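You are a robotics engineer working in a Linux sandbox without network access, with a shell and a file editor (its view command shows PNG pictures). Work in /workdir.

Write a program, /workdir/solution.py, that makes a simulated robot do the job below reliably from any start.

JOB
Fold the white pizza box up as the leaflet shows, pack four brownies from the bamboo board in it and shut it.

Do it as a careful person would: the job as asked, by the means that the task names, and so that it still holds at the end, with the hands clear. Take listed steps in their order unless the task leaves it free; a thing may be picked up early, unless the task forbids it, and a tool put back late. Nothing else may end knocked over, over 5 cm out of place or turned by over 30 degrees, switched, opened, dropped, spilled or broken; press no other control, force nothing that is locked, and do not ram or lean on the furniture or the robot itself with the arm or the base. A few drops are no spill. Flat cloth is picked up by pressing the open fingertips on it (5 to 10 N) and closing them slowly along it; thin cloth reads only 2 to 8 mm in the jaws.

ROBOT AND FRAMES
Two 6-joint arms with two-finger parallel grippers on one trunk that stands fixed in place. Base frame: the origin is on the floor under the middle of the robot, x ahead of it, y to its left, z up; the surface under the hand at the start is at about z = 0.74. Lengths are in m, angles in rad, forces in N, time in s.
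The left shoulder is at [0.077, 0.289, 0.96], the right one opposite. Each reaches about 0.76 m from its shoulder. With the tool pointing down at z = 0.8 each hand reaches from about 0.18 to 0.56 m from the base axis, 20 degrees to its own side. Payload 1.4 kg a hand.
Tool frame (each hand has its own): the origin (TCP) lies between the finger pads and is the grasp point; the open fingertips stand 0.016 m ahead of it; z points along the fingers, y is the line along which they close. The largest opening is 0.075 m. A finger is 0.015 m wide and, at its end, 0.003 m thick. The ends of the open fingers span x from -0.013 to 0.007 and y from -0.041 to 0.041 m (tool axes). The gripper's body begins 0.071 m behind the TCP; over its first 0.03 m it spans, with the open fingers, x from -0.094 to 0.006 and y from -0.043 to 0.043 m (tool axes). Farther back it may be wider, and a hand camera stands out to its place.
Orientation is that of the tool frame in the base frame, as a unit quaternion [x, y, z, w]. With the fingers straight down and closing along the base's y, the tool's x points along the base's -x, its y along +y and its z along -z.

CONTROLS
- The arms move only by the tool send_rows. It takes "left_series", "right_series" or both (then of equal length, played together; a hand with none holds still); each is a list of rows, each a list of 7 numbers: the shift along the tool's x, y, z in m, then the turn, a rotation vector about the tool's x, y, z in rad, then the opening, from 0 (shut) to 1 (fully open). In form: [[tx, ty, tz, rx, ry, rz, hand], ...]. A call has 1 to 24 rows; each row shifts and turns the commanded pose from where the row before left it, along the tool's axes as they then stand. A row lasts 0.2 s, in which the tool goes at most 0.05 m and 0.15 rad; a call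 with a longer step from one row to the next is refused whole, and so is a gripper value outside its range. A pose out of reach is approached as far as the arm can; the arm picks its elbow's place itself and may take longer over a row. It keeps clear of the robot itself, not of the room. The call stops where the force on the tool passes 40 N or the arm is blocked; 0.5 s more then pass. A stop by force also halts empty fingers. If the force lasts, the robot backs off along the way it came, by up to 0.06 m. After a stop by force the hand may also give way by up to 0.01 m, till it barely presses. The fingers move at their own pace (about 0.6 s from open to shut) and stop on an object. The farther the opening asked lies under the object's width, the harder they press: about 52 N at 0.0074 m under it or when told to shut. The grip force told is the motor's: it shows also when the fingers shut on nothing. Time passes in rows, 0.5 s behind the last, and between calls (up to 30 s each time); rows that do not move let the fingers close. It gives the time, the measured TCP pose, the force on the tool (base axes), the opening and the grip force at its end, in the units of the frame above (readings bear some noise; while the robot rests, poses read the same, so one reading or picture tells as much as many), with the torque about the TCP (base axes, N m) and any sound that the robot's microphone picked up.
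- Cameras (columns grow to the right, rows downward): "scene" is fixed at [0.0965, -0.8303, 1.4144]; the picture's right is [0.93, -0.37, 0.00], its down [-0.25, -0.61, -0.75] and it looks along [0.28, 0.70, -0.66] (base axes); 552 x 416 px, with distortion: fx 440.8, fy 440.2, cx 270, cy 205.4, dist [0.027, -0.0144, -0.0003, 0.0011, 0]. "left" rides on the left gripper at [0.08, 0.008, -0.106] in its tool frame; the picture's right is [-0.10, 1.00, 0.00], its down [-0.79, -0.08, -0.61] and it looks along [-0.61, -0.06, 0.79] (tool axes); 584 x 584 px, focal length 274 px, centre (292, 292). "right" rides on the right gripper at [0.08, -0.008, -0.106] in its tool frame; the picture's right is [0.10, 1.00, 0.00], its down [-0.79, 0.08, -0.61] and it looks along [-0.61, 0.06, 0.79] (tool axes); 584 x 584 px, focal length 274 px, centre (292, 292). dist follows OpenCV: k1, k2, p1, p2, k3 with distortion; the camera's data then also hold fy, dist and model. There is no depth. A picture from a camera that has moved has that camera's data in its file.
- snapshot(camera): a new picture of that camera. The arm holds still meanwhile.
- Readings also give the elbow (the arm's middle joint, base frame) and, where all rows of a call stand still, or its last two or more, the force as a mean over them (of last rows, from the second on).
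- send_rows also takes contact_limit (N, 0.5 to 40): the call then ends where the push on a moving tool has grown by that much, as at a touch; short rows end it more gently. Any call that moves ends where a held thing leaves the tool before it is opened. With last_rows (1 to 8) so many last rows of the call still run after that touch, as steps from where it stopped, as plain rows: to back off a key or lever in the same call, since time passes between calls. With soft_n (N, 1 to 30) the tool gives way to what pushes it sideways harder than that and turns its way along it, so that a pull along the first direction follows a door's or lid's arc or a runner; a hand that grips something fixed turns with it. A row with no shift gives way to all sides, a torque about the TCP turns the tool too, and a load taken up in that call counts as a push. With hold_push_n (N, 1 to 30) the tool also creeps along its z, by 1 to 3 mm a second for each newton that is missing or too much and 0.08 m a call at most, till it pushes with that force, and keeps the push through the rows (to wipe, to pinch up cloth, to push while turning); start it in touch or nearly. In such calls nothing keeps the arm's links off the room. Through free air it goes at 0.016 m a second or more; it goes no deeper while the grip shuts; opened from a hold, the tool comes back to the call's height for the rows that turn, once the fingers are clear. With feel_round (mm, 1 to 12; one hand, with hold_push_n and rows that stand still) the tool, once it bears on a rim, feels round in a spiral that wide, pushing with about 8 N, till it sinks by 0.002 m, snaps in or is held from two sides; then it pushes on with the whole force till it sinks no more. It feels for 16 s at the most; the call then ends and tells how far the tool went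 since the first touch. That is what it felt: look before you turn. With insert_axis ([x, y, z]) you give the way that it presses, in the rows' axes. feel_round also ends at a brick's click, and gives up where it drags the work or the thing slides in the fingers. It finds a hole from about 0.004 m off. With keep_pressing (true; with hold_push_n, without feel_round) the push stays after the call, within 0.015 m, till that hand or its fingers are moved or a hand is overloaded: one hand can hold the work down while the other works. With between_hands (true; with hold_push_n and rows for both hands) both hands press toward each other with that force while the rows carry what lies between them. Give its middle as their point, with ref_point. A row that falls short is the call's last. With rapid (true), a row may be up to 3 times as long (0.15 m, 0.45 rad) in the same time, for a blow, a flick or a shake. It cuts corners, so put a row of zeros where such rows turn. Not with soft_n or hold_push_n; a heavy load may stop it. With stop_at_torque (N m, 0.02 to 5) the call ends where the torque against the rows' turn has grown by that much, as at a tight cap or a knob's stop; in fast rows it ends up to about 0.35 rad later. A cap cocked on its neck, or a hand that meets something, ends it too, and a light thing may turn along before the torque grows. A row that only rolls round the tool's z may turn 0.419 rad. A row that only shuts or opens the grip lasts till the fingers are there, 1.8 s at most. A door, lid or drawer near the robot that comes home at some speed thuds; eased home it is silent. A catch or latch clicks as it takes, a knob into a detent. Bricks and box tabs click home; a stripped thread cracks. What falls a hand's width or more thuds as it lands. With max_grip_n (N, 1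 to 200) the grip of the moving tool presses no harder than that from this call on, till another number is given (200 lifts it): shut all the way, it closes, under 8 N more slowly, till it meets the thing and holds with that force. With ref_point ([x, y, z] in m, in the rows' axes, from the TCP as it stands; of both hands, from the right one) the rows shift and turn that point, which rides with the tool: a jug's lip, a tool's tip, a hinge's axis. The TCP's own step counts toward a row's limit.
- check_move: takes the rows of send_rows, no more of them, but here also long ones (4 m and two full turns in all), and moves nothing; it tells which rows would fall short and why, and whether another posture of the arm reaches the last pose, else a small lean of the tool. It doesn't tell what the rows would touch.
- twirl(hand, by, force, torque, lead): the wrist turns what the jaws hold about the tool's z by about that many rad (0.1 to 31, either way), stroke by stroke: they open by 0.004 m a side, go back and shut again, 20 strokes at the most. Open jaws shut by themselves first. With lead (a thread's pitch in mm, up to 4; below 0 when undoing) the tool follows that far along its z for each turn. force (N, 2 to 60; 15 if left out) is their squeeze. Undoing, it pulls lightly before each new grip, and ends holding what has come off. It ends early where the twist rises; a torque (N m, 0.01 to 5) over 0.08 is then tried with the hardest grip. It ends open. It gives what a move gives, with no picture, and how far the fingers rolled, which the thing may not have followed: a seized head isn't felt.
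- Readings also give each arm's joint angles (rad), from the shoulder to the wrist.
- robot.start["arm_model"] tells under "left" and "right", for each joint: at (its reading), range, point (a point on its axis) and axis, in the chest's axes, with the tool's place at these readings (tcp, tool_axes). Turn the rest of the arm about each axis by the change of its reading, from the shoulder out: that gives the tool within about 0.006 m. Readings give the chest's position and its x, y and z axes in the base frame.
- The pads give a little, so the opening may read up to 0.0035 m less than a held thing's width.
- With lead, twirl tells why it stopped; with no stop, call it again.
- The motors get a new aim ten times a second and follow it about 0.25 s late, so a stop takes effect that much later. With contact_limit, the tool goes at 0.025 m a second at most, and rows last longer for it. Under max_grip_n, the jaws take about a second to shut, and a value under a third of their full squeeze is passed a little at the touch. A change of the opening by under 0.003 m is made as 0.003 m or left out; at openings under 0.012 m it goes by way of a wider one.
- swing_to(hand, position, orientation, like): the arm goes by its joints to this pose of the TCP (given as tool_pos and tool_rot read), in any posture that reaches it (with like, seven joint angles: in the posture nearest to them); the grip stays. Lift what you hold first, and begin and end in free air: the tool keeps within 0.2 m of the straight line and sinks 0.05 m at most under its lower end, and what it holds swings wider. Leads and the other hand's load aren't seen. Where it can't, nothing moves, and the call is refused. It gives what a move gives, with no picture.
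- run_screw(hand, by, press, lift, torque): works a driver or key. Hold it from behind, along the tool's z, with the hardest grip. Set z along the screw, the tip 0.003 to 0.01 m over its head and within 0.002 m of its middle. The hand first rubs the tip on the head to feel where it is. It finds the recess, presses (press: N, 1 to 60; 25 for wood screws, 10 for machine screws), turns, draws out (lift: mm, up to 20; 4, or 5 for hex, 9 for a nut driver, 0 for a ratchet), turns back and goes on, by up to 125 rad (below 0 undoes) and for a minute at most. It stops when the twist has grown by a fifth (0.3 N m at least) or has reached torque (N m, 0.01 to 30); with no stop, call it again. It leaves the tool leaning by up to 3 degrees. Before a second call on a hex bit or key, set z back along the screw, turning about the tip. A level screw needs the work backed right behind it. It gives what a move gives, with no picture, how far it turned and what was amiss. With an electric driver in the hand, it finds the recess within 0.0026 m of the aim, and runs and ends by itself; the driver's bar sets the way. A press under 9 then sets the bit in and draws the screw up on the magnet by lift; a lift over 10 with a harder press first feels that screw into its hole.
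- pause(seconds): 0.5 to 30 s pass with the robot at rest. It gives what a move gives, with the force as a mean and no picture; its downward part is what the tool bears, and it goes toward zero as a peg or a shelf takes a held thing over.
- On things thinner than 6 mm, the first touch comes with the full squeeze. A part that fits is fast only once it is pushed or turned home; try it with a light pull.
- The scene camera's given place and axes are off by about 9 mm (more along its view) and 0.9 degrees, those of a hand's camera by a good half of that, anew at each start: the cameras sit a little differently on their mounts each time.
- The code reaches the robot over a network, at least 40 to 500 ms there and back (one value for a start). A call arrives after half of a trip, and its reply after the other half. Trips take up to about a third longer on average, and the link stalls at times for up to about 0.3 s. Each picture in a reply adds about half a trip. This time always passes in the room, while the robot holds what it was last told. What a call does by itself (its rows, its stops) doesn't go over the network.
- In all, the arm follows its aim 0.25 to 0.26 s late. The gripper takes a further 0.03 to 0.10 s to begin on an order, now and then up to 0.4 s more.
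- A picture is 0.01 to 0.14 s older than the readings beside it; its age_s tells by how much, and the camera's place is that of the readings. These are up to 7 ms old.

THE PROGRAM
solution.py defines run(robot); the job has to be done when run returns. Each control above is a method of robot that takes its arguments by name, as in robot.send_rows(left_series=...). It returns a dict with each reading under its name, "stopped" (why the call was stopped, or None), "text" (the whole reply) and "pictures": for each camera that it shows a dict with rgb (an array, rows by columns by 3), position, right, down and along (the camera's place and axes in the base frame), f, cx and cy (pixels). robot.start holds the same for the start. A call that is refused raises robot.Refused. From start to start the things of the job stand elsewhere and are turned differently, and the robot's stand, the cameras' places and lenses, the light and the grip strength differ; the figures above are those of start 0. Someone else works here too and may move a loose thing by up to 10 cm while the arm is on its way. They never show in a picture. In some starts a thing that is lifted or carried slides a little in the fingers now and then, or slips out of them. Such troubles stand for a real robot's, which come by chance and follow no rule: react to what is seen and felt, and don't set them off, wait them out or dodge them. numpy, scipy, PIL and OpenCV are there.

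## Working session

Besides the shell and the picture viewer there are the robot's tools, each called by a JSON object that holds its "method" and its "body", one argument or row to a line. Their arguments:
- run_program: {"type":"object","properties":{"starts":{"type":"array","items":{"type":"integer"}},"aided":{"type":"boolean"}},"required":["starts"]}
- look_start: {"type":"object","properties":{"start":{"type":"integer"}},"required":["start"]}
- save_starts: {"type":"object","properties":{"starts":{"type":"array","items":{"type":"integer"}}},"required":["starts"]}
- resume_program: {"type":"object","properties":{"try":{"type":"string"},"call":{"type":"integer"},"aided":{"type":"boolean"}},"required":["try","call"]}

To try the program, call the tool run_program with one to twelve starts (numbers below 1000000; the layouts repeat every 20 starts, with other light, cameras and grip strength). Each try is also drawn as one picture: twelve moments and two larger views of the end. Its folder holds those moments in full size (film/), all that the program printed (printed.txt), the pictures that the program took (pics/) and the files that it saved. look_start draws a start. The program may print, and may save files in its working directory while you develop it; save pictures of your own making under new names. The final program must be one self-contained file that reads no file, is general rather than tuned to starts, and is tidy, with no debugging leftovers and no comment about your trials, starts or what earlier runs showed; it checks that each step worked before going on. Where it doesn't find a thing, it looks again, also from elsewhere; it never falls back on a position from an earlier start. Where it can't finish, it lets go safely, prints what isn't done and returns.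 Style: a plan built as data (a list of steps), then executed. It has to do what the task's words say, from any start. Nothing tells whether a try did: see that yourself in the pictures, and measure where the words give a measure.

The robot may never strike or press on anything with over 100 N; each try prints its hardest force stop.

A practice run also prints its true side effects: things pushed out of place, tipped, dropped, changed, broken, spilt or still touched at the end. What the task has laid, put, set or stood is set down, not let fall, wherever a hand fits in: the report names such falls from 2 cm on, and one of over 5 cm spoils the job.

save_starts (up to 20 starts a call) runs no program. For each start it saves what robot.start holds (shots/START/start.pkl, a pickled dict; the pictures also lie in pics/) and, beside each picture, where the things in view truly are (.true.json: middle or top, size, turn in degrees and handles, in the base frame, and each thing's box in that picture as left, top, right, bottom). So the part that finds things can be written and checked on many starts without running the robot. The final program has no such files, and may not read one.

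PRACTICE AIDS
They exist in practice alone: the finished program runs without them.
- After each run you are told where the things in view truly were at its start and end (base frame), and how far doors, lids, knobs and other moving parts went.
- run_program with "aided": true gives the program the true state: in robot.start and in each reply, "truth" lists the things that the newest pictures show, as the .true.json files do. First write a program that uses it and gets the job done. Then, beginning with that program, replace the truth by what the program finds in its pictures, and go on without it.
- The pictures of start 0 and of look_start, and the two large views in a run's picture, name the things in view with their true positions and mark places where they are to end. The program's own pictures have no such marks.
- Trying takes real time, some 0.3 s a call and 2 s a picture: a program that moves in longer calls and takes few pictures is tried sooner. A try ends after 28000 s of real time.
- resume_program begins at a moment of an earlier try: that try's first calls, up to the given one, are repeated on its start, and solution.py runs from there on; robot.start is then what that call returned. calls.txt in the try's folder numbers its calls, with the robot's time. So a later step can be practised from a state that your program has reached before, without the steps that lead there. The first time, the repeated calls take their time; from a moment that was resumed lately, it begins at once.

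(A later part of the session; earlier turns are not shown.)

```bash
cd /workdir; cat p/70_flaps.py p/75_ears.py p/80_front.py
```

```text
# ---------------------------------------------------------------- raising flaps that lie flat on the table

class Flap:
    """A flap as the right hand works it: one fingertip bears inside the crease, the other takes the edge."""

    def __init__(self, hinges, outward, crease, length, sideways, face, rise=0, lean=0):
        self.hinges, self.outward, self.crease, self.rise = hinges, outward, crease, rise
        self.length, self.sideways, self.face, self.lean = length, sideways, face, lean

    def angle(self, rig):
        return sum(rig.folds[name] for name in self.hinges)

    def doubt(self, low, high):
        return [{name: share * angle for name, share in self.hinges.items()} for angle in np.arange(low, high + 1, 3)]

    def stance(self, tilt, width, inset, height=0):
        axes = att(self.face, self.outward, tilt) @ ry(-self.lean)
        side = -np.sign(axes[:, 1] @ rz(self.outward)[:, 0])
        return axes, rz(self.outward) @ (self.crease - inset, self.sideways, CARD + height), pad(side, width + 3)


FLAPS = {
    'far wall': Flap({'far wall': 1}, 0, 86.5, 48.5, -10, 90),
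    'near wall': Flap({'near wall': 1}, 180, 86.5, 48.5, 10, 90),
    'inner wall': Flap({'rim': 0.33, 'inner': 0.67}, 90, 143, 49.8, 1, 0, 3, 15),
    'far wing': Flap({'far wing': 1}, 0, 81.2, 41.2, -235, -90),
    'near wing': Flap({'near wing': 1}, 180, 81.2, 41.2, 235, -90),
    'flap': Flap({'flap': 1}, -90, 313.4, 39.9, 0, 0),
}
BEARING_FORCE = 25


def roll_edge_up(hand, flap, bearing, tilt, roll=38):
    """Grips the flap's edge and rolls the hand about the bearing fingertip; briskly, for the edge creeps off."""
    hand.grip(0, 8)
    width = hand.width
    place = hand.where(flap.stance(tilt, width, 0)[2]) * (1, 1, 0) + CARD * UP
    stances = [flap.stance(goal, width - 4 * (goal / roll) ** 2, 0) for goal in between(tilt, roll, 8)]
    bearing.go([(axes, place, point) for axes, _, point in stances], -BEARING_FORCE * UP, stride=20, turn=7,
               max_grip_n=13)
    width, axes = hand.width, hand.pose[:3, :3]
    held, opened = (flap.stance(0, gap, 0)[2] for gap in (width, width + 12))
    place = hand.where(held)
    hand.go(hand.aim(axes, place + UP, held), hand.aim(axes, place + 7 * UP, opened), opening=[width + 3, width + 12],
            stride=12, max_grip_n=200)


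def close_upright(hand, flap, bearing, inset):
    """Shuts the jaws on a half raised flap and bends it past upright; tells whether the flap gave."""
    for width in (34, 23, 12):
        bearing.go([flap.stance(0, width, inset)], -20 * UP, opening=width, max_grip_n=14, stride=4)
        if hand.width > width + 8:
            return False
    hand.go(hand.aim(*flap.stance(4, 8, inset - 2), -8 * UP), hand.aim(*flap.stance(8, 3, 4)), opening=0, max_grip_n=25)
    hand.go(hand.aim(*flap.stance(19, 3, 5, 4)))
    hand.go(hand.aim(*flap.stance(0, 3, 4, 5)))
    hand.go(hand.aim(*flap.stance(0, 55, 7, 6)), opening=55, max_grip_n=200)
    return True


def raise_flap(rig, name):
    """Works a flap up stroke by stroke; it springs part of the way back after each."""
    hand, flap = rig.right, FLAPS[name]
    for stroke in range(11):
        axes, place, point = flap.stance(0, 65, 12, 62)
        hover(hand, axes, place, flap.doubt(0, 72), point=point, opening=65)
        angle = flap.angle(rig)
        if angle > 45:
            return
        flat, inset = angle < 4, 15 if angle < 25 else 9
        tilt = -3.5 - stroke % 3 if flat else -1
        width = min(OPEN, inset + flap.length * cos(angle) + (4 if flat else 6))
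        hand.go(hand.aim(*flap.stance(tilt, width, inset, 14)), opening=width)
        must_look(hand, moved=2)
        bearing = Bearing(hand)
        bearing.land(flap.stance(tilt, width, inset), BEARING_FORCE)
        if angle < 33 or not close_upright(hand, flap, bearing, inset):
            roll_edge_up(hand, flap, bearing, tilt)
        hand.go(hand.aim(*flap.stance(0, 65, inset, 50)), opening=65)
    raise Setback(f'the {name} did not come up')


def fold_over(rig, name, wanted):
    """With one fingertip bearing far inside the crease, the other sweeps a raised flap over, till it rests upright."""
    hand, flap = rig.right, FLAPS[name]
    for _ in range(5):
        axes, place, point = flap.stance(0, OPEN, 40, 65)
        hover(hand, axes, place, flap.doubt(0, 100), point=point, opening=OPEN)
        if flap.angle(rig) > wanted:
            return
        if flap.angle(rig) < 40:
            raise Setback(f'the {name} has sunk back')
        inset, lever = min(48, OPEN - 6 - flap.rise - flap.length * cos(flap.angle(rig))), 0.63 * flap.length
        way = [(6, 72), (12, 68)]
        for angle in np.arange(70, 171 if inset > 0.9 * flap.length else 141, 10):
            ahead = inset + lever * cos(angle) + CARD / 2 * sin(angle)
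            above = lever * sin(angle) - CARD / 2 * (1 + cos(angle)) + 2 * flap.rise * angle / 180
            way.append((np.degrees(np.arctan2(above, ahead)), np.hypot(ahead, above)))
        bearing = Bearing(hand)
        bearing.land(flap.stance(-1, OPEN, inset), BEARING_FORCE)
        for leg in np.array_split(np.array(way), 3):
            bearing.go([flap.stance(tilt, width - 3, inset) for tilt, width in leg], -BEARING_FORCE * UP, turn=4,
                       stride=8, opening=leg[:, 1], max_grip_n=30)
        back = way[-2::-2] + [(0, OPEN)]
        bearing.go([flap.stance(tilt, width - 3, inset) for tilt, width in back], -13 * UP, turn=5, stride=10,
                   opening=[width for _, width in back], max_grip_n=200)
        ease_off(hand, 60)
    raise Setback(f'the {name} did not fold over')


# ---------------------------------------------------------------- side walls and ears

FIRST_PLACE = (385, -205)
# For each ear: the hand that folds it, its attitude, where the other hand holds the floor, and a safe place nearby.
EARS = {'near back ear': ('right', att(-90, 0, 2), 'front', (att(-90), (-40, -150, 110))),
        'far back ear': ('right', att(-90, -60, 4), 'near', (att(-90), (60, -150, 110))),
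        'far front ear': ('right', att(90, 70, 10), 'near', (att(90), (95, -125, 100))),
        'near front ear': ('left', att(-88, -85, 18), 'back', (att(-88, -85, 18), (-90, 150, 110)))}


def raise_wall(rig, name):
    if rig.folds['near wall'] > 45:
        centre(rig, FIRST_PLACE)
    else:
        slide(rig, (393, -190), 20)
    raise_flap(rig, name)


class Ear:
    """The moves of a hand around one ear; each is a command and an opening."""

    def __init__(self, rig, name):
        side, self.axes = EARS[name][:2]
        self.rig, self.hand, self.name, self.wall = rig, getattr(rig, side), name, PANELS[name][0]
        self.mirror = vec(1 if 'far' in name else -1, 1 if 'front' in name else -1)
        self.outer = np.sign(self.axes[0, 1]) * self.mirror[0]

    def touch(self, side, width, ear, wall, height, gap=0, lift=0):
        """One finger, `height` above its end, meets the ear's top edge at these fold angles."""
        folds = {self.name: ear, self.wall: wall}
        place = self.rig.place(self.name, self.mirror * (133, 125.2), folds=folds) + lift * UP
        way = (self.axes.T @ (self.rig.normal(self.name, folds) * (1, 1, 0)))[:2]
        way /= np.linalg.norm(way)
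        half = vec(3.5 + 0.39 * height, 1.25 + 0.165 * height)
        point = vec(7 - half[0], side * (width / 2 + half[1])) + way * (half @ np.abs(way) + gap)
        return self.hand.aim(self.axes, place, np.r_[point, 16 - height]), width

    def jaws(self, inside, outside, along):
        """The jaws astride the wall, between these distances from the box's middle."""
        return self.hand.aim(self.axes, np.r_[self.mirror * ((inside + outside) / 2, along), 26]), outside - inside

    def play(self, *moves, stride=9):
        self.hand.go(*[aim for aim, _ in moves], opening=[width for _, width in moves], stride=stride)

    def look(self):
        must_look(self.hand, pairs(span(self.name, 0, 112), span(self.wall, 44, 64)), moved=3)
        return self.rig.folds[self.name], self.rig.folds[self.wall]

    def sweep(self, ear, wall):
        """Pushes the ear past square with the back of the outer finger."""
        side = self.outer
        self.play(self.touch(side, 40, ear, wall, 28, 8), stride=15)
        self.play(*[self.touch(side, 40, angle, np.interp(angle, (0, 20), (wall, 70)),
                               np.interp(angle, (0, 45), (28, 20)))
                    for angle in (0, 10, 20, 30, 45, 60, 75, 90, 105, 120) if angle > ear - 10])
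        self.play(self.touch(side, 40, 95, 65, 20), self.touch(side, 40, 70, 60, 20, 4),
                  self.touch(side, 40, 70, 60, 20, 4, 50))
        self.rig.folds[self.name] = max(ear, 64)

    def crease(self, ear, wall):
        """Draws the ear round with the inner finger and pinches it flat to its wall, so that it rests square."""
        side = -self.outer
        self.play(self.touch(side, 30, ear, wall, 25, 10, 45), self.touch(side, 30, ear, wall, 25, 10), stride=15)
        self.play(*[self.touch(side, width, angle, 65, 25) for width, angle in ((50, 75), (62, 90), (66, 105))
                    if angle > ear], self.jaws(56, 120, 64), self.jaws(66, 112, 55))
        self.play(self.jaws(78, 110, 52), self.jaws(88, 108, 50), self.jaws(92, 106, 50))
        self.hand.grip(8, 14)
        self.play(self.jaws(70, 112, 55), self.jaws(56, 120, 64), self.touch(side, 64, 100, 60, 25),
                  self.touch(side, 55, 85, 60, 25, 5), self.touch(side, 55, 85, 60, 25, 5, 55), stride=15)
        self.rig.folds[self.name] = 92


def fold_ear(rig, name):
    ear, (pin, nearby) = Ear(rig, name), EARS[name][2:]
    centre(rig, FIRST_PLACE)
    park(rig, ear.hand.side)
    with pinned(rig, pin):
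        over = ear.touch(ear.outer, 40, rig.folds[name], rig.folds[ear.wall], 28, 8, 55)[0]
        ear.hand.travel(ear.hand.aim(*nearby), over, opening=40, max_grip_n=10)
        for _ in range(5):
            angle, wall = ear.look()
            if angle > 80:
                break
            (ear.sweep if angle < 52 else ear.crease)(angle, wall)
        else:
            raise Setback(f'the {name} did not stay folded in')
        ear.hand.travel(ear.hand.aim(*nearby), PARKED[ear.hand.side])


# ---------------------------------------------------------------- the front wall

SECOND_PLACE = (380, -155)


def spring(angle, lever):
    """The force with which a wall's crease resists at this angle and distance from it."""
    return 7 * min(angle, 0.38 * angle + 8) / lever


def curl_inner_wall(rig):
    """Breaks in the rim's two creases while the front wall still lies flat."""
    centre(rig, FIRST_PLACE)
    raise_flap(rig, 'inner wall')
    centre(rig, FIRST_PLACE)
    fold_over(rig, 'inner wall', 78)


def raise_front(rig):
    """Hooks a fingertip under the curled rim to lift the front wall, then gets behind it and bends it past upright."""
    hand, axes, sideways = rig.left, att(0, -90, 30), -15
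    point = pad(np.sign(axes[1, 1]), OPEN)

    def rim(angle):
        return rig.place('inner', (sideways, 146.5), folds={'front': angle}) + 2.5 * axes[:, 2]

    def face(angle, depth):
        if angle < 60:
            return rig.place('front', (sideways, 139.7), folds={'front': angle}) + depth * axes[:, 2]
        return rig.place('front', (sideways, 139.7 - depth), folds={'front': angle})

    def near(place, ahead=0, above=0):
        return hand.aim(axes, place + (0, ahead, above), point)

    def lifting(place, angle, inward, lever=50):
        return hand.aim(axes, place, point, rx(angle) @ (0, -inward, spring(angle, lever)))

    def by_rim(start):
        hand.go(near(rim(start), 8, 3))
        hand.go(near(rim(start), 8, -1.5), near(rim(start), -1, -1.5), lifting(rim(start) - (0, 1, 1), 0, 4), stride=3)
        hand.go(*[lifting(rim(angle), angle, 4) for angle in between(start, 50, 10)], stride=5)
        hand.go(*[near(rim(angle), ahead) for angle, ahead in ((40, 4), (30, 10), (20, 15))], near(rim(20), 15, 30))
        rig.folds['front'] = max(start, 20)

    def by_face(start):
        depth = min(13, face(start, 0)[2] - 3)
        hand.go(near(face(start, depth), 15), near(face(start, depth)), stride=8)
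        hand.go(*[lifting(face(angle, depth), angle, 1.5) for angle in np.linspace(start, 55, 7)],
                *[lifting(face(angle, depth), angle, 1.5, 40) for angle in (65, 75, 85, 95, 105)], stride=4)
        hand.go(*[near(face(angle, depth)) for angle in (90, 75, 60, 50)], near(face(50, depth), 15),
                near(face(50, depth), 15, 50))
        rig.folds['front'] = 45

    centre(rig, FIRST_PLACE)
    with pinned(rig, 'middle', 26):
        hand.travel(near(rim(rig.folds['front']), 10, 70), opening=OPEN, max_grip_n=200)
        for _ in range(6):
            hand.go(near(rim(rig.folds['front']), 15, 30))
            must_look(hand, span('front', 0, 60, 3), moved=3)
            if rig.folds['front'] > 33:
                break
            (by_rim if rig.folds['front'] < 12 else by_face)(rig.folds['front'])
        else:
            raise Setback('the front wall did not come up')
        hand.shift(50 * UP)
        park(rig, 'left')


def press_back_ears(rig):
    """The right hand stands the far wall up by its back ear and bears on both back ears, which holds both walls."""
    hand, axes, width, start = rig.right, att(-90, 90, 42), 60, rig.folds['far wall']
    point = vec(-13.5, np.sign(axes[0, 1]) * (width / 2 + 10.2), -4)

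    def on_ear(angle, height=0, force=0):
        place = rig.place('far back ear', (127.5, -135.2), -1.4, {'far wall': angle})
        outboard = 5 * (90 - angle) / max(90 - start, 20)
        return hand.aim(axes, vec(place[0] + outboard, -90, place[2] + height + outboard / 2), point, -force * UP)

    hand.travel(on_ear(start, 40), opening=width, max_grip_n=200)
    must_look(hand, moved=3)
    hand.go(on_ear(start, 10), on_ear(start), stride=8)
    hand.go(*[on_ear(angle, 0, 5 + 0.15 * (angle - start)) for angle in [start, *between(start, 90, 8), 90]], stride=4)
    hand.go(hand.aim(axes, vec(0, -90, 42), point * (1, 0, 1), -28 * UP), stride=5)
    if hand.where(point)[2] < 36:
        raise Setback('the fingers slipped off the back ears')
    rig.folds.update({'far wall': 90, 'near wall': 90})


def roll_inner_wall(rig):
    """The left hand stands the front wall up, and its inner finger draws the inner wall down over the ears."""
    hand, side, sideways, start = rig.left, np.sign(ROLLING[1, 1]), -30, rig.folds['front']

    def behind(angle, gap=0, height=0, loaded=False):
        corner = max((rig.place(panel, (sideways, v), folds={'front': angle})
                      for panel, v in (('front', 139.7), ('rim', 146.5))), key=lambda place: place[1])
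        push = rx(angle) @ (0, -2, spring(angle, 50)) * loaded
        return hand.aim(ROLLING, corner + (0, gap, height), pad(side, OPEN, 5), push)

    def roll(*way, **options):
        hand.go(*[hand.aim(rx(-tilt) @ ROLLING, vec(sideways, 93, height), pad(side, width), vec(0, -inward, -down))
                  for height, tilt, width, inward, down in way], opening=[leg[2] for leg in way], stride=5, turn=4,
                **options)

    hand.travel(behind(start, 6, 80), opening=OPEN, max_grip_n=200)
    must_look(hand, moved=3)
    hand.go(behind(start, 6), behind(start), stride=12)
    hand.go(*[behind(angle, loaded=True) for angle in [*np.linspace(start, 90, 10), 90]], stride=5)
    roll((40, 10, 75, 7, 1.5), (40, 25, 75, 7, 1.5), (40, 40, 75, 7, 1.5))
    if hand.where(pad(side, OPEN))[1] < 83:
        raise Setback('the front wall did not come to rest against the side walls')
    roll((40, 40, 62, 7, 1.5), (40, 40, 52, 7, 1.5), (40, 40, 52, 7, 1.5), max_grip_n=30)
    roll((40, 30, 49, 7, 1.5), (40, 20, 46, 6, 2))
    roll((40, 10, 44, 5, 3), (39, 0, 42, 4, 4))
    roll((30, 0, 37, 3, 5), (22, 0, 29, 3, 5))
    roll((19, 0, 20, 2, 4), (18, 0, 15, 2, 4))
    roll((18, 0, 9, 1, 3), (18, 0, 9, 1, 3), max_grip_n=12)
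    hand.grip(0, 12)
    rig.folds.update(front=90, rim=60, inner=120)


def seat_tabs(rig):
    """The right hand leaves the ears and presses on the rim, and the left one strokes down, till the tabs click."""
    left, right, axes = rig.left, rig.right, att(-70, 145, 15)
    way = [right.aim(axes, vec(95, -40, 85)), right.aim(axes, vec(85, 40, 78))]

    def on_rim(height, force=0):
        return right.aim(axes, vec(66, 85.5, height), TIP, -force * vec(0, 0.08, 1))

    ease_off(right, 0)
    right.shift((0, -10, 45))
    right.travel(*way, on_rim(72), opening=0, max_grip_n=10)
    right.look(moved=2)
    right.settle(axes, vec(66, 85.5, 59), stride=8)
    right.go(on_rim(54), on_rim(53, 8), stride=4)
    extra = 0
    for force in (16, 24, 28, 28):
        right.go(on_rim(53, force + extra), stride=3)
        extra = np.clip(extra + 0.6 * (force - right.force[2]), -8, 8)
    for height, force in ((-1, 6), (-4, 10), (-7, 14)):
        if not rig.clicked:
            left.go(front_grip(left, 0, height, force), stride=2)
    for opening in (13, 0, 12, 0):
        if not rig.clicked:
            left.grip(opening, 12)
    left.go(front_grip(left, 0, -3), stride=3)
    right.go(on_rim(53), on_rim(59), stride=4)
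    right.go(on_rim(80))
    right.travel(*way[::-1])
    if not rig.clicked:
        raise Setback('the tabs did not click home')
    rig.folds.update(LOCKED)


def lock_front(rig):
    """Rolls the front wall over the ears. Only seated tabs keep its inner wall hanging straight down."""
    if rig.folds['front'] > 84 and rig.folds['rim'] + rig.folds['inner'] > 172:
        rig.folds.update(LOCKED)
        return
    slide(rig, FIRST_PLACE, 65)
    rig.clicked = False
    hold_near_wall(rig, SECOND_PLACE)
    rig.left.go(near_wall_grip(rig.left, 3, 1.4, 0, 8))
    rig.folds['near wall'] = 88
    press_back_ears(rig)
    release_near_wall(rig.left, 24)
    roll_inner_wall(rig)
    seat_tabs(rig)
    park(rig, 'right')
    release_front(rig.left)
    must_look(rig.left)
    park(rig, 'left')
```

```bash
cd /workdir; cat p/85_lid.py p/90_pack.py p/95_shut.py p/99_plan.py; cat tools/hook.py tools/extra.py
```

```text
# ---------------------------------------------------------------- the lid

THIRD_PLACE = (380, -140)
BEHIND_LID = (att(-50, -30, 15), vec(0, -360, 215))


def crease_wing(rig, name):
    centre(rig, SECOND_PLACE)
    raise_flap(rig, name)
    fold_over(rig, name, 80)


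def crease_flap(rig):
    centre(rig, SECOND_PLACE)
    raise_flap(rig, 'flap')


def raise_lid(rig):
    """The left hand tips the box so that the right one gets under the lid, which it then lifts with the back wall."""
    left, right, axes, point = rig.left, rig.right, att(-105, 75, 45), vec(7, 0, 16)

    def under(back, lid, out=1):
        place = rig.place('lid', (0, -288), out, {'back': back, 'lid': lid})
        return right.aim(axes, vec(0, place[1], max(place[2], 35)), point)

    if rig.folds['back'] > 20:
        return
    slide(rig, SECOND_PLACE, 65)
    hold_front(rig, THIRD_PLACE)
    beyond = right.aim(att(-80, 70, 15), vec(0, -365, 120))
    right.travel(beyond, opening=0, max_grip_n=10)
    left.go(*[front_grip(left, tilt) for tilt in (5, 10, 15)], turn=3)
    right.go(right.aim(att(-100, 70, 35), vec(0, -345, 40)), right.aim(axes, vec(0, -310, 35)),
             right.aim(axes, vec(0, -283, 35)), stride=15)
    left.go(*[front_grip(left, tilt) for tilt in (10, 5, 0)], front_grip(left, 0, 0, 4), turn=3)
    right.go(*[under(*folds) for folds in between((5, 5), (45, 13), 5) + between((45, 13), (82, 16), 5)], stride=15)
    right.go(*[under(*folds) for folds in between((82, 16), (40, 6), 5)], under(28, 0, 25), stride=20)
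    right.go(right.aim(att(-100, 70, 35), vec(0, -325, 60)), beyond)
    right.travel(right.aim(*BEHIND_LID))
    release_front(left)
    rig.folds.update(back=30, lid=0)
    park(rig, 'right')
    hover(left, CARRY, vec(0, 30, 110), span('back', 0, 48))
    if rig.folds['back'] < 20:
        raise Setback('the lid did not come up')


# ---------------------------------------------------------------- brownies

CARRY = att(-90, -90, 32)
SIDE, THICKNESS, BOARD = 50, 20, 12
TOP = 46.8                  # how wide a brownie's top shows
SLOTS = [vec(32, -18), vec(-32, -18), vec(32, 42), vec(-32, 42)]
# Base-frame places from which the left hand searches the board and the table around it.
LOOKOUTS = [(385, 90, 900), (385, 200, 900), (470, 120, 900), (310, 120, 900), (385, 0, 900)]


def brownie_tops(view):
    """Mask of what is reddish brown, without the much darker side faces."""
    red, green, blue = np.moveaxis(cv2.GaussianBlur(view.rgb, (0, 0), 1.3), -1, 0)
    redness = np.log(red + 20) - 1.5 * np.log(green + 20) + 0.5 * np.log(blue + 20)
    square = np.ones((5, 5))
    brown = cv2.morphologyEx((redness > np.median(redness) + 0.09).astype(np.uint8), cv2.MORPH_OPEN, square)
    nearby = cv2.dilate(cv2.medianBlur(red * brown, 5), np.ones((41, 41)))
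    tops = cv2.morphologyEx(brown * (red > 0.45 * nearby) * (view.clear > 0.5), cv2.MORPH_CLOSE, np.ones((3, 3)))
    return cv2.morphologyEx(tops, cv2.MORPH_OPEN, square)


def brownies_in(view, camera, levels):
    """Pose in the box frame of the bottom of each brownie in a view; its size tells on which level it lies."""
    eye, found = camera[:3, 3], []
    for contour in cv2.findContours(brownie_tops(view), cv2.RETR_EXTERNAL, cv2.CHAIN_APPROX_NONE)[0]:
        rays, fits = view.rays(contour[:, 0].astype(float)) @ camera[:3, :3].T, []
        if len(rays) < 60 or rays[:, 2].max() > -0.2:
            continue
        for level in levels:
            outline = (eye[:2] + rays[:, :2] * (level + THICKNESS - eye[2]) / rays[:, 2:]).astype(np.float32)
            middle, sides, yaw = cv2.minAreaRect(outline)
            if min(sides) > TOP - 11 and max(sides) < TOP + 25 and cv2.contourArea(outline) > 0.7 * np.prod(sides):
                axes = rz(yaw)[:2, :2]
                away = np.clip((middle - eye[:2]) @ axes / SIDE, -1, 1)         # the far edges are the sure ones
                middle = middle + axes @ (away * (np.array(sides) - TOP) / 2)
                misfit = abs(sides[np.abs(away).argmin()] - TOP)
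                fits.append((misfit, frame(rz((yaw + 45) % 90 - 45), (*middle, level))))
        if fits:
            found.append(min(fits, key=lambda fit: fit[0])[1])
    return found


def in_box(pose):
    return np.abs(pose[:2, 3]).max() < 80


def packed_brownies(rig):
    """Looks into the box."""
    hover(rig.left, CARRY, vec(0, 10, 105), opening=68)
    return [pose for pose in brownies_in(*rig.left.sight(), [CARD]) if in_box(pose)]


def next_brownie(rig):
    """The nearest brownie outside the box."""
    hand = rig.left
    for place in LOOKOUTS:
        hand.travel(frame(CARRY, place), opening=68, max_grip_n=200)
        found = [pose for pose in brownies_in(*hand.sight(), [BOARD]) if not in_box(pose) and pose[1, 3] > 95]
        if found:
            return min(found, key=lambda pose: pose[1, 3])
    raise Setback('no further brownie was found')


def astride(hand, brownie, height):
    """The jaws on both sides of a brownie, or so much higher."""
    return hand.aim(brownie[:3, :3] @ CARRY, apply(brownie, (0, -3, 5 + height)))


def pick_up(hand, brownie):
    levels = [CARD] if in_box(brownie) else [BOARD, 0]
    for _ in range(4):
        hand.travel(astride(hand, brownie, 62), opening=66, max_grip_n=200)
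        found = brownies_in(*hand.sight(), levels)
        if not found:
            raise Setback('the brownie was lost from sight')
        before, brownie = brownie, min(found, key=lambda pose: np.linalg.norm(pose[:2, 3] - brownie[:2, 3]))
        if np.linalg.norm(before[:2, 3] - brownie[:2, 3]) < 20:
            break
    hand.settle(brownie[:3, :3] @ CARRY, apply(brownie, (0, -3, 29)), tolerance=2, opening=62, stride=20)
    hand.shift(-24 * UP, stride=10)
    hand.grip(0, 3)
    hand.rig.pause(1)
    if not SIDE - 12 < hand.width < SIDE + 5:
        raise Setback('the brownie is not between the fingers')
    return brownie


def set_down(hand, brownie, slot):
    """Carries a gripped brownie to a slot; it passes just above the front wall."""
    goal, clear = frame(np.eye(3), (*slot, CARD)), 25 if in_box(brownie) else 66
    hand.rig.carrying = hand.width
    hand.go(astride(hand, brownie, 12), stride=8)
    way = [] if in_box(brownie) else [astride(hand, frame(np.eye(3), (slot[0], 125, 0)), clear)]
    hand.go(astride(hand, brownie, clear - brownie[2, 3]), *way, astride(hand, goal, clear - CARD), stride=25)
    hand.settle(CARRY, vec(slot[0], slot[1] - 3, CARD + 30), tolerance=2, stride=15)
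    hand.shift(-26 * UP, stride=8)
    hand.rig.carrying = 0.0
    hand.grip(hand.width + 8)
    hand.go(hand.aim(CARRY, vec(slot[0], slot[1] + 25, 85)), stride=20)


def pack(rig, count):
    """Sees to it that so many brownies lie in the box, each in a slot."""
    for _ in range(count + 2):
        packed = packed_brownies(rig)
        gaps = np.array([[np.abs(pose[:2, 3] - slot).max() for slot in SLOTS] for pose in packed]).reshape(-1, 4)
        if len(packed) == 4 or len(packed) >= count and gaps.min(1).max() < 8:
            return
        free = np.flatnonzero((gaps >= 8).all(0))
        if len(packed) and gaps.min(1).max() >= 8:
            stray = gaps.min(1).argmax()
            brownie, slot = packed[stray], free[gaps[stray, free].argmin()]
        else:
            brownie, slot = next_brownie(rig), free[0]
        set_down(rig.left, pick_up(rig.left, brownie), SLOTS[slot])
    raise Setback('the brownies do not lie in their places')


# ---------------------------------------------------------------- shutting the box

POKING, ON_RIM = att(0, -90, 50), vec(0, 81, 53.5)
# How the lid can rest: raised, sprung back from a push, or with its flap inside the box.
LID_DOUBT = (pairs(span('back', 0, 40), span('lid', 0, 0)) + pairs(span('back', 44, 68), span('lid', 4, 60, 8))
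             + pairs(span('back', 84, 92), span('lid', 60, 92)))
BRACING = (att(0, 90, 41), vec(0, -93.5, 32), pad(-1, 64))


def leaning(tilt):
    """Attitude of the left hand over the lid; it leans outward for the sake of its wrist."""
    return att(0, -90, tilt) @ ry(-22)


def hold_rim(rig):
    hand = rig.left
    hover(hand, POKING, vec(0, 115, 100), opening=0)
    hand.go(hand.aim(POKING, ON_RIM + 10 * UP), stride=12)
    Bearing(hand).land((POKING, ON_RIM, TIP), 18)
    if hand.where()[2] < 42:
        raise Setback('the fingers slipped off the rim')


def swing_lid_over(rig):
    """The right hand's upper finger pushes the lid over from behind, and its lower one braces the back wall."""
    hand, rest = rig.right, dict(rig.folds)

    def behind(panel, back, lid, along, tilt, width, out=1.5):
        folds, azimuth = {'back': back, 'lid': max(lid, rest['lid'])}, np.interp(tilt, (42, 55), (90, 70))
        place = rig.place(panel, (0, PANELS[panel][1][1] - along), out, folds)
        push = spring(max(folds[panel] - rest[panel], 0), along) * (1 if panel == 'lid' else (tilt - 35) / 20)
        return hand.aim(att(azimuth - 90, azimuth, tilt), place, pad(1 if panel == 'lid' else -1, width + 3),
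                        push * rig.normal(panel, folds))

    if rest['back'] < 40:
        panel, way = 'lid', [(rest['back'], 0, 140, 55, 0), (90, 15, 110, 55, 0), (90, 22, 75, 55, 30),
                             (90, 32, 55, 52, 64), (90, 48, 52, 46, 64), (90, 62, 50, 41, 64)]
    else:                   # the wings of a lid that has been bent before would land on the back ears
        panel, way = 'back', [(rest['back'], 0, 42, 55, 0), (90, 0, 44, 55, 0), (90, 0, 45, 55, 30),
                              (90, 0, 40, 52, 64), (90, 0, 31, 41, 64)]
    hand.travel(hand.aim(*BEHIND_LID), hand.aim(att(-30, 60, 35), vec(0, -340, 85)), opening=0, max_grip_n=200)
    hand.go(behind(panel, *way[0], 25))
    hand.go(behind(panel, *way[0]), stride=10)
    for start, end in zip(way, way[1:]):
        stages = between(start, end, 4)
        hand.go(*[behind(panel, *stage) for stage in stages], opening=[stage[4] for stage in stages], stride=10, turn=4)
        peek(rig)
    rig.folds.update(back=90, lid=59)


def tuck_flap(rig):
    """One finger of the left hand lowers the lid while the other bends the flap in behind the front wall."""
    left, right, lever, width = rig.left, rig.right, 22, 36

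    def astride_edge(lid, flap, height=0):
        folds = {'lid': lid, 'flap': flap}
        place = rig.place('flap', (0, -313.4 - lever), 0.5, folds)
        below = (place - rig.place('lid', (0, -313.4), 0.5, folds)) @ rig.normal('lid', folds)
        return leaning(np.degrees(np.arcsin(below / width)) + lid - 90), place + height * UP, pad(1, width)

    left.go(left.aim(POKING, ON_RIM), left.aim(POKING, ON_RIM + (0, 6, 8)), stride=5)
    left.go(left.aim(POKING, vec(0, 135, 80)), left.aim(POKING, vec(0, 125, 135)), stride=15)
    must_look(left, pairs(span('lid', 40, 76, 2), span('flap', 24, 68)), moved=10)
    if rig.folds['back'] + rig.folds['lid'] < 141:
        raise Setback('the lid did not come over')
    start, leads = (rig.folds['lid'], rig.folds['flap']), {left: np.zeros(3), right: np.zeros(3)}
    left.go(left.aim(POKING, vec(0, 120, 165)), left.aim(*astride_edge(*start, 22)), opening=width - 3)
    left.go(left.aim(*astride_edge(*start)), stride=8)
    for lid, flap in between(start, (71, 75), 3) + between((71, 75), (73, 106), 3) + between((73, 106), (80, 106), 3):
        folds = {'lid': lid, 'flap': flap}
        push = max(flap - start[1], 0) * 2.6 / lever * rig.normal('flap', folds) + 2 * rig.normal('lid', folds)
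        goals = {left: (*astride_edge(lid, flap), push), right: (*BRACING, vec(0, -push[1], -2))}
        rig.send({hand: hand.rows([hand.aim(axes, place + leads[hand], point, force)], None, 5, 3)
                  for hand, (axes, place, point, force) in goals.items()})
        for hand, (_, place, point, _) in goals.items():
            leads[hand] = np.clip(leads[hand] + (0, 0.6, 0.6) * (place - hand.where(point)), -10, 10)
        peek(rig)


def press_lid(rig):
    """The finger on the lid presses it home while the other lets the flap go."""
    left, right, lead = rig.left, rig.right, 0

    def spot(lid):
        return rig.place('lid', (0, -279), 0.5, {'lid': lid})

    def on_lid(lid, tilt, width, height=0, force=2.5):
        return left.aim(leaning(tilt), spot(lid) + height * UP, pad(-1, width + 3), -force * UP)

    rig.send({left: left.rows([on_lid(82, 20, 37), on_lid(83, 8, 43), on_lid(84, -5, 50)], [37, 43, 50], 5, 4),
              right: right.rows([right.aim(*BRACING, vec(0, 3, -2))], None, 4)})
    peek(rig)
    for lid in (88, 90.5, 90.5, 90.5):
        left.go(on_lid(lid, -8, 50, lead), stride=4)
        lead = np.clip(lead + 0.7 * (spot(lid) - left.where(pad(-1, 53)))[2], -12, 3)
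        peek(rig)
    left.go(on_lid(90, -8, 50, 5, 0), stride=4)
    left.go(on_lid(90, 10, 50, 60, 0))
    right.shift((0, -10, 5))
    right.shift(-100 * BRACING[0][:, 2])
    park(rig, 'right')
    rig.folds.update(lid=90, flap=90)


def lid_is_shut(rig):
    return rig.folds['back'] > 82 and rig.folds['back'] + rig.folds['lid'] > 175


def shut(rig):
    if not lid_is_shut(rig):
        centre(rig, THIRD_PLACE, 25)
        hold_rim(rig)
        swing_lid_over(rig)
        tuck_flap(rig)
        press_lid(rig)
    hover(rig.left, CARRY, vec(0, 105, 135), LID_DOUBT, opening=OPEN)
    if not lid_is_shut(rig):
        raise Setback('the lid has not stayed shut')
    park(rig, 'left', 'right')
# ---------------------------------------------------------------- the plan

PLAN = [
    ('find the blank', survey),
    ('raise the near side wall', raise_wall, 'near wall'),
    ('raise the far side wall', raise_wall, 'far wall'),
    *[(f'fold the {ear} in', fold_ear, ear) for ear in EARS],
    ('crease the rim', curl_inner_wall),
    ('raise the front wall', raise_front),
    ('roll the inner wall over the ears and seat its tabs', lock_front),
    ('fold the far wing in', crease_wing, 'far wing'),
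    ('fold the near wing in', crease_wing, 'near wing'),
    ('fold the flap in', crease_flap),
    ('raise the back wall and the lid', raise_lid),
    *[(f'pack brownie {count}', pack, count) for count in (1, 2, 3, 4)],
    ('shut the lid', shut),
]
ATTEMPTS = 4
# Hands, attitudes and base-frame places from which the box is searched after a setback.
OVERVIEWS = [('left', CARRY, (380, -50, 905)), ('right', att(45, 45, 15), (320, -300, 980)),
             ('left', att(-70, -70, 15), (340, -50, 950))]


def let_go(rig):
    """Sets down what is carried, frees both hands and parks them."""
    with suppress(Setback, rig.robot.Refused):
        if rig.carrying and rig.left.width > rig.carrying - 8:
            rig.left.shift((5 - rig.left.where()[2]) * UP, stride=8, contact_limit=8)
    rig.carrying = 0.0
    for hand in rig.hands:
        with suppress(Setback, rig.robot.Refused):
            if hand.where()[2] < 140:
                ease_off(hand, 0)
                hand.grip(min(hand.width + 12, OPEN))
                hand.shift(40 * UP - 50 * hand.pose[:3, 2], stride=15)
        with suppress(Setback, rig.robot.Refused):
            hand.stopped = True
            park(rig, hand.side)


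def take_stock(rig):
    """Finds the box anew, with the folds that may have sprung back."""
    doubts = []
    if rig.folds['front'] == LOCKED['front']:
        doubts = [LID_DOUBT]
    elif rig.folds['inner'] > 30:
        doubts = [span('far wall', 48, 88), span('near wall', 48, 88),
                  pairs(span('front', 0, 90, 5), FLAPS['inner wall'].doubt(30, 180)[::2])]
    for side, axes, place in OVERVIEWS:
        hand = getattr(rig, side)
        with suppress(Setback, rig.robot.Refused):
            hand.travel(frame(axes, place), opening=OPEN, max_grip_n=200)
            seen = hand.look(*doubts, moved=20)
            park(rig, side)
            if seen:
                return


def carry_out(rig, purpose, step, *details):
    """Does one step of the plan, starting it afresh after a setback; tells whether it is done."""
    for attempt in range(ATTEMPTS):
        try:
            if attempt:
                take_stock(rig)
            step(rig, *details)
            return True
        except (Setback, rig.robot.Refused) as trouble:
            print(f'Could not {purpose}: {trouble}.')
            let_go(rig)
    return False


def run(robot):
    rig = Rig(robot)
    for number, step in enumerate(PLAN):
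        if not carry_out(rig, *step):
            print('Not done:', '; '.join(purpose for purpose, *_ in PLAN[number:]))
            return
    print('The box is folded, packed and shut.')
import pickle as _pk, sys as _sys, base64 as _b64, traceback as _tb
_KEY={'far wall':'left side','near wall':'right side','far front ear':'left front ear','near front ear':'right front ear','far back ear':'left back ear','near back ear':'right back ear','front':'front wall','rim':'wall top','inner':'inner wall','back':'back wall','lid':'lid','far wing':'left lid wing','near wing':'right lid wing','flap':'lid flap'}
_SH=dict(zip(_KEY,'F N Ff Nf Fb Nb fr rim in bk lid Fw Nw flap'.split()))
class _D: log=[]; n=0; ang=dict.fromkeys(_KEY,0.); shown={}; truth=[]; box=None; shots=[]; states={}; data=[]; step=''; t=0; gauge=None
def say(*a): _D.log.append(' '.join(map(str,a))); open('log.txt','w').write('\n'.join(_D.log)+'\n')
print=lambda *a:say('PRINT',*a)
def fmt(v,d=0): return '('+','.join(f'{k:.{d}f}' for k in v).replace('-0,','0,')+')'
def _news():
    now={_SH[k]:f'{v:.0f}'.replace('-0','0') for k,v in _D.ang.items()}
    if _D.box: b=_D.box; now['box']=f"{fmt(np.array(b['centre'][:2])*1000)}{(b['yaw']+360)%360-180:.0f}"+(f"t{b['tilt']}" if b['tilt'] else '')
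    out=' '.join(f'{k}={v}' for k,v in now.items() if v!=_D.shown.get(k,'0')); _D.shown.update(now); return out
def _caller():
    f=_sys._getframe(2); own=('play','roll','pinned','go','grip','shift','travel','settle','send','land','look','must_look','hover','_send','_look','_obs','<listcomp>','ease_off','servo')
    first=None
    while f and f.f_code.co_name in own:
        if f.f_code.co_name in('travel','settle','land','grip','ease_off','servo'): first=f.f_code.co_name
        f=f.f_back
    return (first+':' if first else '')+f.f_code.co_name[:9]
class _Robot:
    def __init__(s,r): s.r=r; s.start=r.start; s.Refused=r.Refused; s.note(r.start)
    def note(s,r):
        _D.truth=r.get('truth') or []; th={t['name'].replace('white pizza box ',''):t for t in _D.truth}; _D.t=r.get('time',_D.t)
        _D.ang.update({k:th[v]['now'] for k,v in _KEY.items() if v in th}); _D.box=th.get('white pizza box',_D.box); _D.live={k for k,v in _KEY.items() if v in th}; return r
    def __getattr__(s,k):
        def f(**kw):
            r=s.note(getattr(s.r,k)(**kw)); _D.n+=1
            x=[l for l in r['text'].split('\n') if not l.startswith(('left_','right_','chest','time','left joints','right joints','stops so'))]
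            if x and k=='send_rows': say('   !',' / '.join(x)[:200])
            return r
        return f
_aim0=Hand.aim
def _aim(s,axes,place,point=TIP,push=(0,0,0)): s._pt=point; s._pl=np.array(place,float); s._ax=axes; return _aim0(s,axes,place,point,push)
Hand.aim=_aim
_send0=Rig.send
def _send(g,rows,**kw):
    c=_caller()
    try: _send0(g,rows,**kw)
    finally:
        for h in rows:
            p=h.where(getattr(h,'_pt',TIP)); _D.data.append((_D.step,c,h.side,h.commanded,h.read_pose,h.joints,h.read('ft_force'),h.read('torque')))
            if (not c.startswith(('travel','land','ease_off','settle')) or VERBOSE or c.startswith('travel') and np.linalg.norm(h.force)>6):
                e=f"e{fmt(p-h._pl)} r{fmt(np.degrees(rotvec(h.pose[:3,:3]@h._ax.T)))}" if hasattr(h,'_pl') else ''
                say(f"{_D.n} {c} {h.side[0].upper()}{fmt(p)} {e} F{fmt(h.force)} w{h.width:.0f} g{h.read('grip_force'):.0f} |",_news())
Rig.send=_send
_snap0=Hand.snap
def _snap(s):
    r=_snap0(s); _D.cur=dict(n=_D.n,step=_D.step,cam=s.side,png=cv2.imencode('.png',r[0]['rgb'])[1],pic={k:v for k,v in r[0].items() if k!='rgb'},last={k:v for k,v in s.rig.reply.items() if k not in('pictures','truth')},truth=_D.truth,ang=dict(_D.ang),live=_D.live,box=_D.box)
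    _D.shots.append(_D.cur); return r
Hand.snap=_snap
_obs0=World.observe
def _obs(w,side,camera_at,view,doubts=()):
    before=w.state[:3].copy(); f0=dict(w.folds)
    if not _D.step.startswith('survey'): _D.cur.update(state=w.state.copy(),cov=w.covariance[:3,:3].copy(),folds=f0,doubts=doubts)
    m=_obs0(w,side,camera_at,view,doubts); bad=''
    if not _D.step.startswith('survey'):
        _D.cur.update(after=w.state[:3].copy(),est=dict(w.folds))
        if _D.truth: bad=' '.join(f'{_SH[k]}~{w.folds[k]:.0f}/{_D.ang[k]:.0f}' for k in _KEY if abs(w.folds[k]-_D.ang[k])>3 and k in _D.live)
        else: bad=' '.join(f'{_SH[k]}~{w.folds[k]:.0f}' for k in _KEY if abs(w.folds[k]-f0[k])>2.5)
        say(f'{_D.n} look {side[0].upper()}',f'{m.found:.0f}/{m.sought:.0f} s{m.surprise:.0f}' if m else 'FAILED','d'+fmt(w.state[:3]-before),'sd'+fmt(np.sqrt(np.diag(w.covariance)[:3]),1),bad,'|',_news())
        if TRUE_FOLDS: _true(w)
    elif not m or m.found<0.85*m.sought or m.surprise>15: say('survey',side,f'{m.found:.0f}/{m.sought:.0f} s{m.surprise:.0f}' if m else 'FAILED')
    return m
World.observe=_obs
def _true(w):
    w.folds.update({k:max(v,0) for k,v in _D.ang.items()})
    if w.folds['rim']>72 and w.folds['front']>85: w.folds.update(LOCKED)
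def _keep(g): return _b64.b64encode(_pk.dumps(dict(model=g._model,state=g.world.state.tolist(),cov=g.world.covariance.tolist(),folds={k:float(v) for k,v in g.world.folds.items()},hands=[(h.commanded.tolist(),float(h.opening)) for h in g.hands],reads=[h.read_pose.tolist() for h in g.hands],ang=_D.ang,memo=getattr(g,'memo',None)))).decode()
def peek(rig,*cams):
    for c in cams or ('scene',): rig.robot.snapshot(camera=c)
    say('   ',_news())
    if TRUE_FOLDS: _true(rig.world)
def _begin(robot):
    r=_Robot(robot); S=None
    if STATE:
        now=r.pause(seconds=0.5)
        S=min((_pk.loads(_b64.b64decode(k)) for k in STATE),key=lambda S:sum(np.abs(np.array(c)[:3,3]-np.array(now[h+'_tool_pos'])*1000).sum() for h,c in zip(('left','right'),S.get('reads') or [c for c,o in S['hands']])))
        r.start={**now,'arm_model':S['model']}
    g=Rig(r); g._model=r.start['arm_model']
    if S:
        g.world.state=np.array(S['state']); g.world.covariance=np.array(S['cov']); g.world.folds=S['folds']; _D.ang={**S['ang'],**{k:_D.ang[k] for k in _D.live}}
        if g.folds['rim']>72 and g.folds['front']>85: g.folds.update(LOCKED)
        for h,(c,o) in zip(g.hands,S['hands']): h.commanded=np.array(c); h.opening=o
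        if S['memo'] is not None: g.memo=S['memo']
    return g
def _mark(g,name):
    _D.step=name; _D.states[_D.n]=_keep(g); say('==',name,f'@{_D.n} t{_D.t:.0f}')
def _end(g):
    _mark(g,'end'); peek(g); _D.states['n']=_D.n
    for k in ('states','shots','data'): _pk.dump(getattr(_D,k),open(k+'.pkl','wb'))
def run(robot):
    g=_begin(robot)
    try:
        for step in STEPS:
            _mark(g,' '.join(map(str,(step[0].__name__,*step[1:]))))
            if not carry_out(g,step[0].__name__,*step): break
    except Setback as e: say('SETBACK',e)
    except Exception: say(_tb.format_exc()[-700:])
    _end(g)
STATE=None; TRUE_FOLDS=False; VERBOSE=False

ALL=[(survey,),(raise_wall,'near wall'),(raise_wall,'far wall'),*[(fold_ear,e) for e in EARS],(curl_inner_wall,),(raise_front,),(lock_front,),(crease_wing,'far wing'),(crease_wing,'near wing'),(crease_flap,),(raise_lid,),*[(pack,n) for n in (1,2,3,4)],(shut,)]
def FROM(a,b=None):
    N=[' '.join(map(str,(s[0].__name__,*s[1:]))) for s in ALL]; i=[k for k,n in enumerate(N) if n.startswith(a)][0]
    return ALL[i:[k for k,n in enumerate(N) if n.startswith(b)][-1]+1 if b else None]
```

```bash
cd /workdir; cat tools/replay.py; cat tools/lib.py | head -40; ls runs | tail -14
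```

```text
exec(open('/workdir/tools/lib.py').read())
def redo(s,doubts=None,folds=None):
    w=World(); w.state=s['state'].copy(); w.fix_arms(); w.covariance[:3,:3]=s['cov']; w.folds={**s['folds'],**(folds or {})}
    h=s['cam']; q=joints_of(s['last'],h); M=inverse(pose_of(s['last'],h))@camera_pose(s['pic'])
    load=np.r_[s['last'][h+'_ft_force'],A(s['last'][h+'_torque'])*1000]; load=load*np.clip(np.linalg.norm(load[:3])/3-1,0,1)
    cam=lambda e:ARMS[h].true_pose(q,e,load)@nudged(frame(np.eye(3),APEX),e[11:])@frame(np.eye(3),-APEX)@M
    view=see(w,h,s['pic'],s['last'])[0]; m=w.observe(h,cam,view,s['doubts'] if doubts is None else doubts)
    return w,view,m
def diff(w,s,lim=3): return ' '.join(f'{k}~{w.folds[k]:.0f}/{s["ang"][k]:.0f}' for k in HINGES if abs(w.folds[k]-s['ang'][k])>lim and not (k in('rim','inner') and w.folds[k]==LOCKED[k]))
def shot(run,n): return [s for s in shots(run) if s['n']==n][0]
import os,sys,glob,pickle,time; os.chdir('/workdir')
for _f in sorted(glob.glob('/workdir/p/*.py')): exec(compile(open(_f).read(),_f,'exec'))
from PIL import Image
from scipy.spatial.transform import Rotation as Rot
np.set_printoptions(precision=2,suppress=True,linewidth=200); A=np.array
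def fmt(v,d=0): return '('+','.join(f'{k:.{d}f}' for k in v)+')'
def start(k): return pickle.load(open(f'/workdir/shots/{k}/start.pkl','rb'))
_s=start(0); ARMS={h:Arm(_s['arm_model'][h],frame(A(_s['chest axes']).T,A(_s['chest position'])*1000)) for h in ('left','right')}
def pose_of(last,h): return frame(Rot.from_quat(last[h+'_tool_rot']).as_matrix(),A(last[h+'_tool_pos'])*1000)
def joints_of(last,h): return ARMS[h].solve(pose_of(last,h),A(last[h+'_joint angles'])[JOINTS])[0]
def shots(run):
    S=pickle.load(open(f'/workdir/runs/{run}/shots.pkl','rb'))
    for s in S: s['pic']['rgb']=cv2.imdecode(s['png'],1)
    return S
def overlay(view,m,k=1):
    im=view.rgb.astype(np.uint8).copy(); im[view.clear<0.5]=im[view.clear<0.5]//2+A([0,0,70],np.uint8); im=cv2.resize(im,None,fx=k,fy=k)
    if m is None or not m.sought: return im
    o=Outline(m.folds,m.camera[:3,3]); px=view.project(o,m.camera[None],slice(None))[0][0]
    for j in np.flatnonzero(m.weights>0): cv2.circle(im,tuple(np.rint((px[j]+.5)*k-.5).astype(int).tolist()),1,(0,200,0) if m.hits[j] else (255,0,0),-1)
    return im
def sheet(ims,cols,scale=1):
    ims=[cv2.resize(i,None,fx=scale,fy=scale,interpolation=cv2.INTER_AREA) for i in ims]; H=max(i.shape[0] for i in ims); W=max(i.shape[1] for i in ims)
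    o=np.zeros((H*-(-len(ims)//cols),W*cols,3),np.uint8)
    for n,i in enumerate(ims): o[n//cols*H:n//cols*H+i.shape[0],n%cols*W:n%cols*W+i.shape[1]]=i
    Image.fromarray(o).save('/workdir/tmp/a.png')
def see(w,h,pic,last):
    q=joints_of(last,h); M=inverse(pose_of(last,h))@camera_pose(pic); cam=lambda e:ARMS[h].true_pose(q,e)@nudged(M,e[11:])
    sp=np.vstack([ARMS[k].spheres(joints_of(last,k),ARMS[k].true_pose(joints_of(last,k),w.errors(k)),last[k+'_width']*1000) for k in ARMS])
    sp[:,:3]=apply(inverse(cam(w.errors(h))),sp[:,:3]); return View(pic,sp),cam,M
068_start4
069_start21
069_start29
069_start37
069_start45
069_start52
069_start58
070_start4
071_start101
071_start102
071_start103
071_start106
071_start110
071_start113
```

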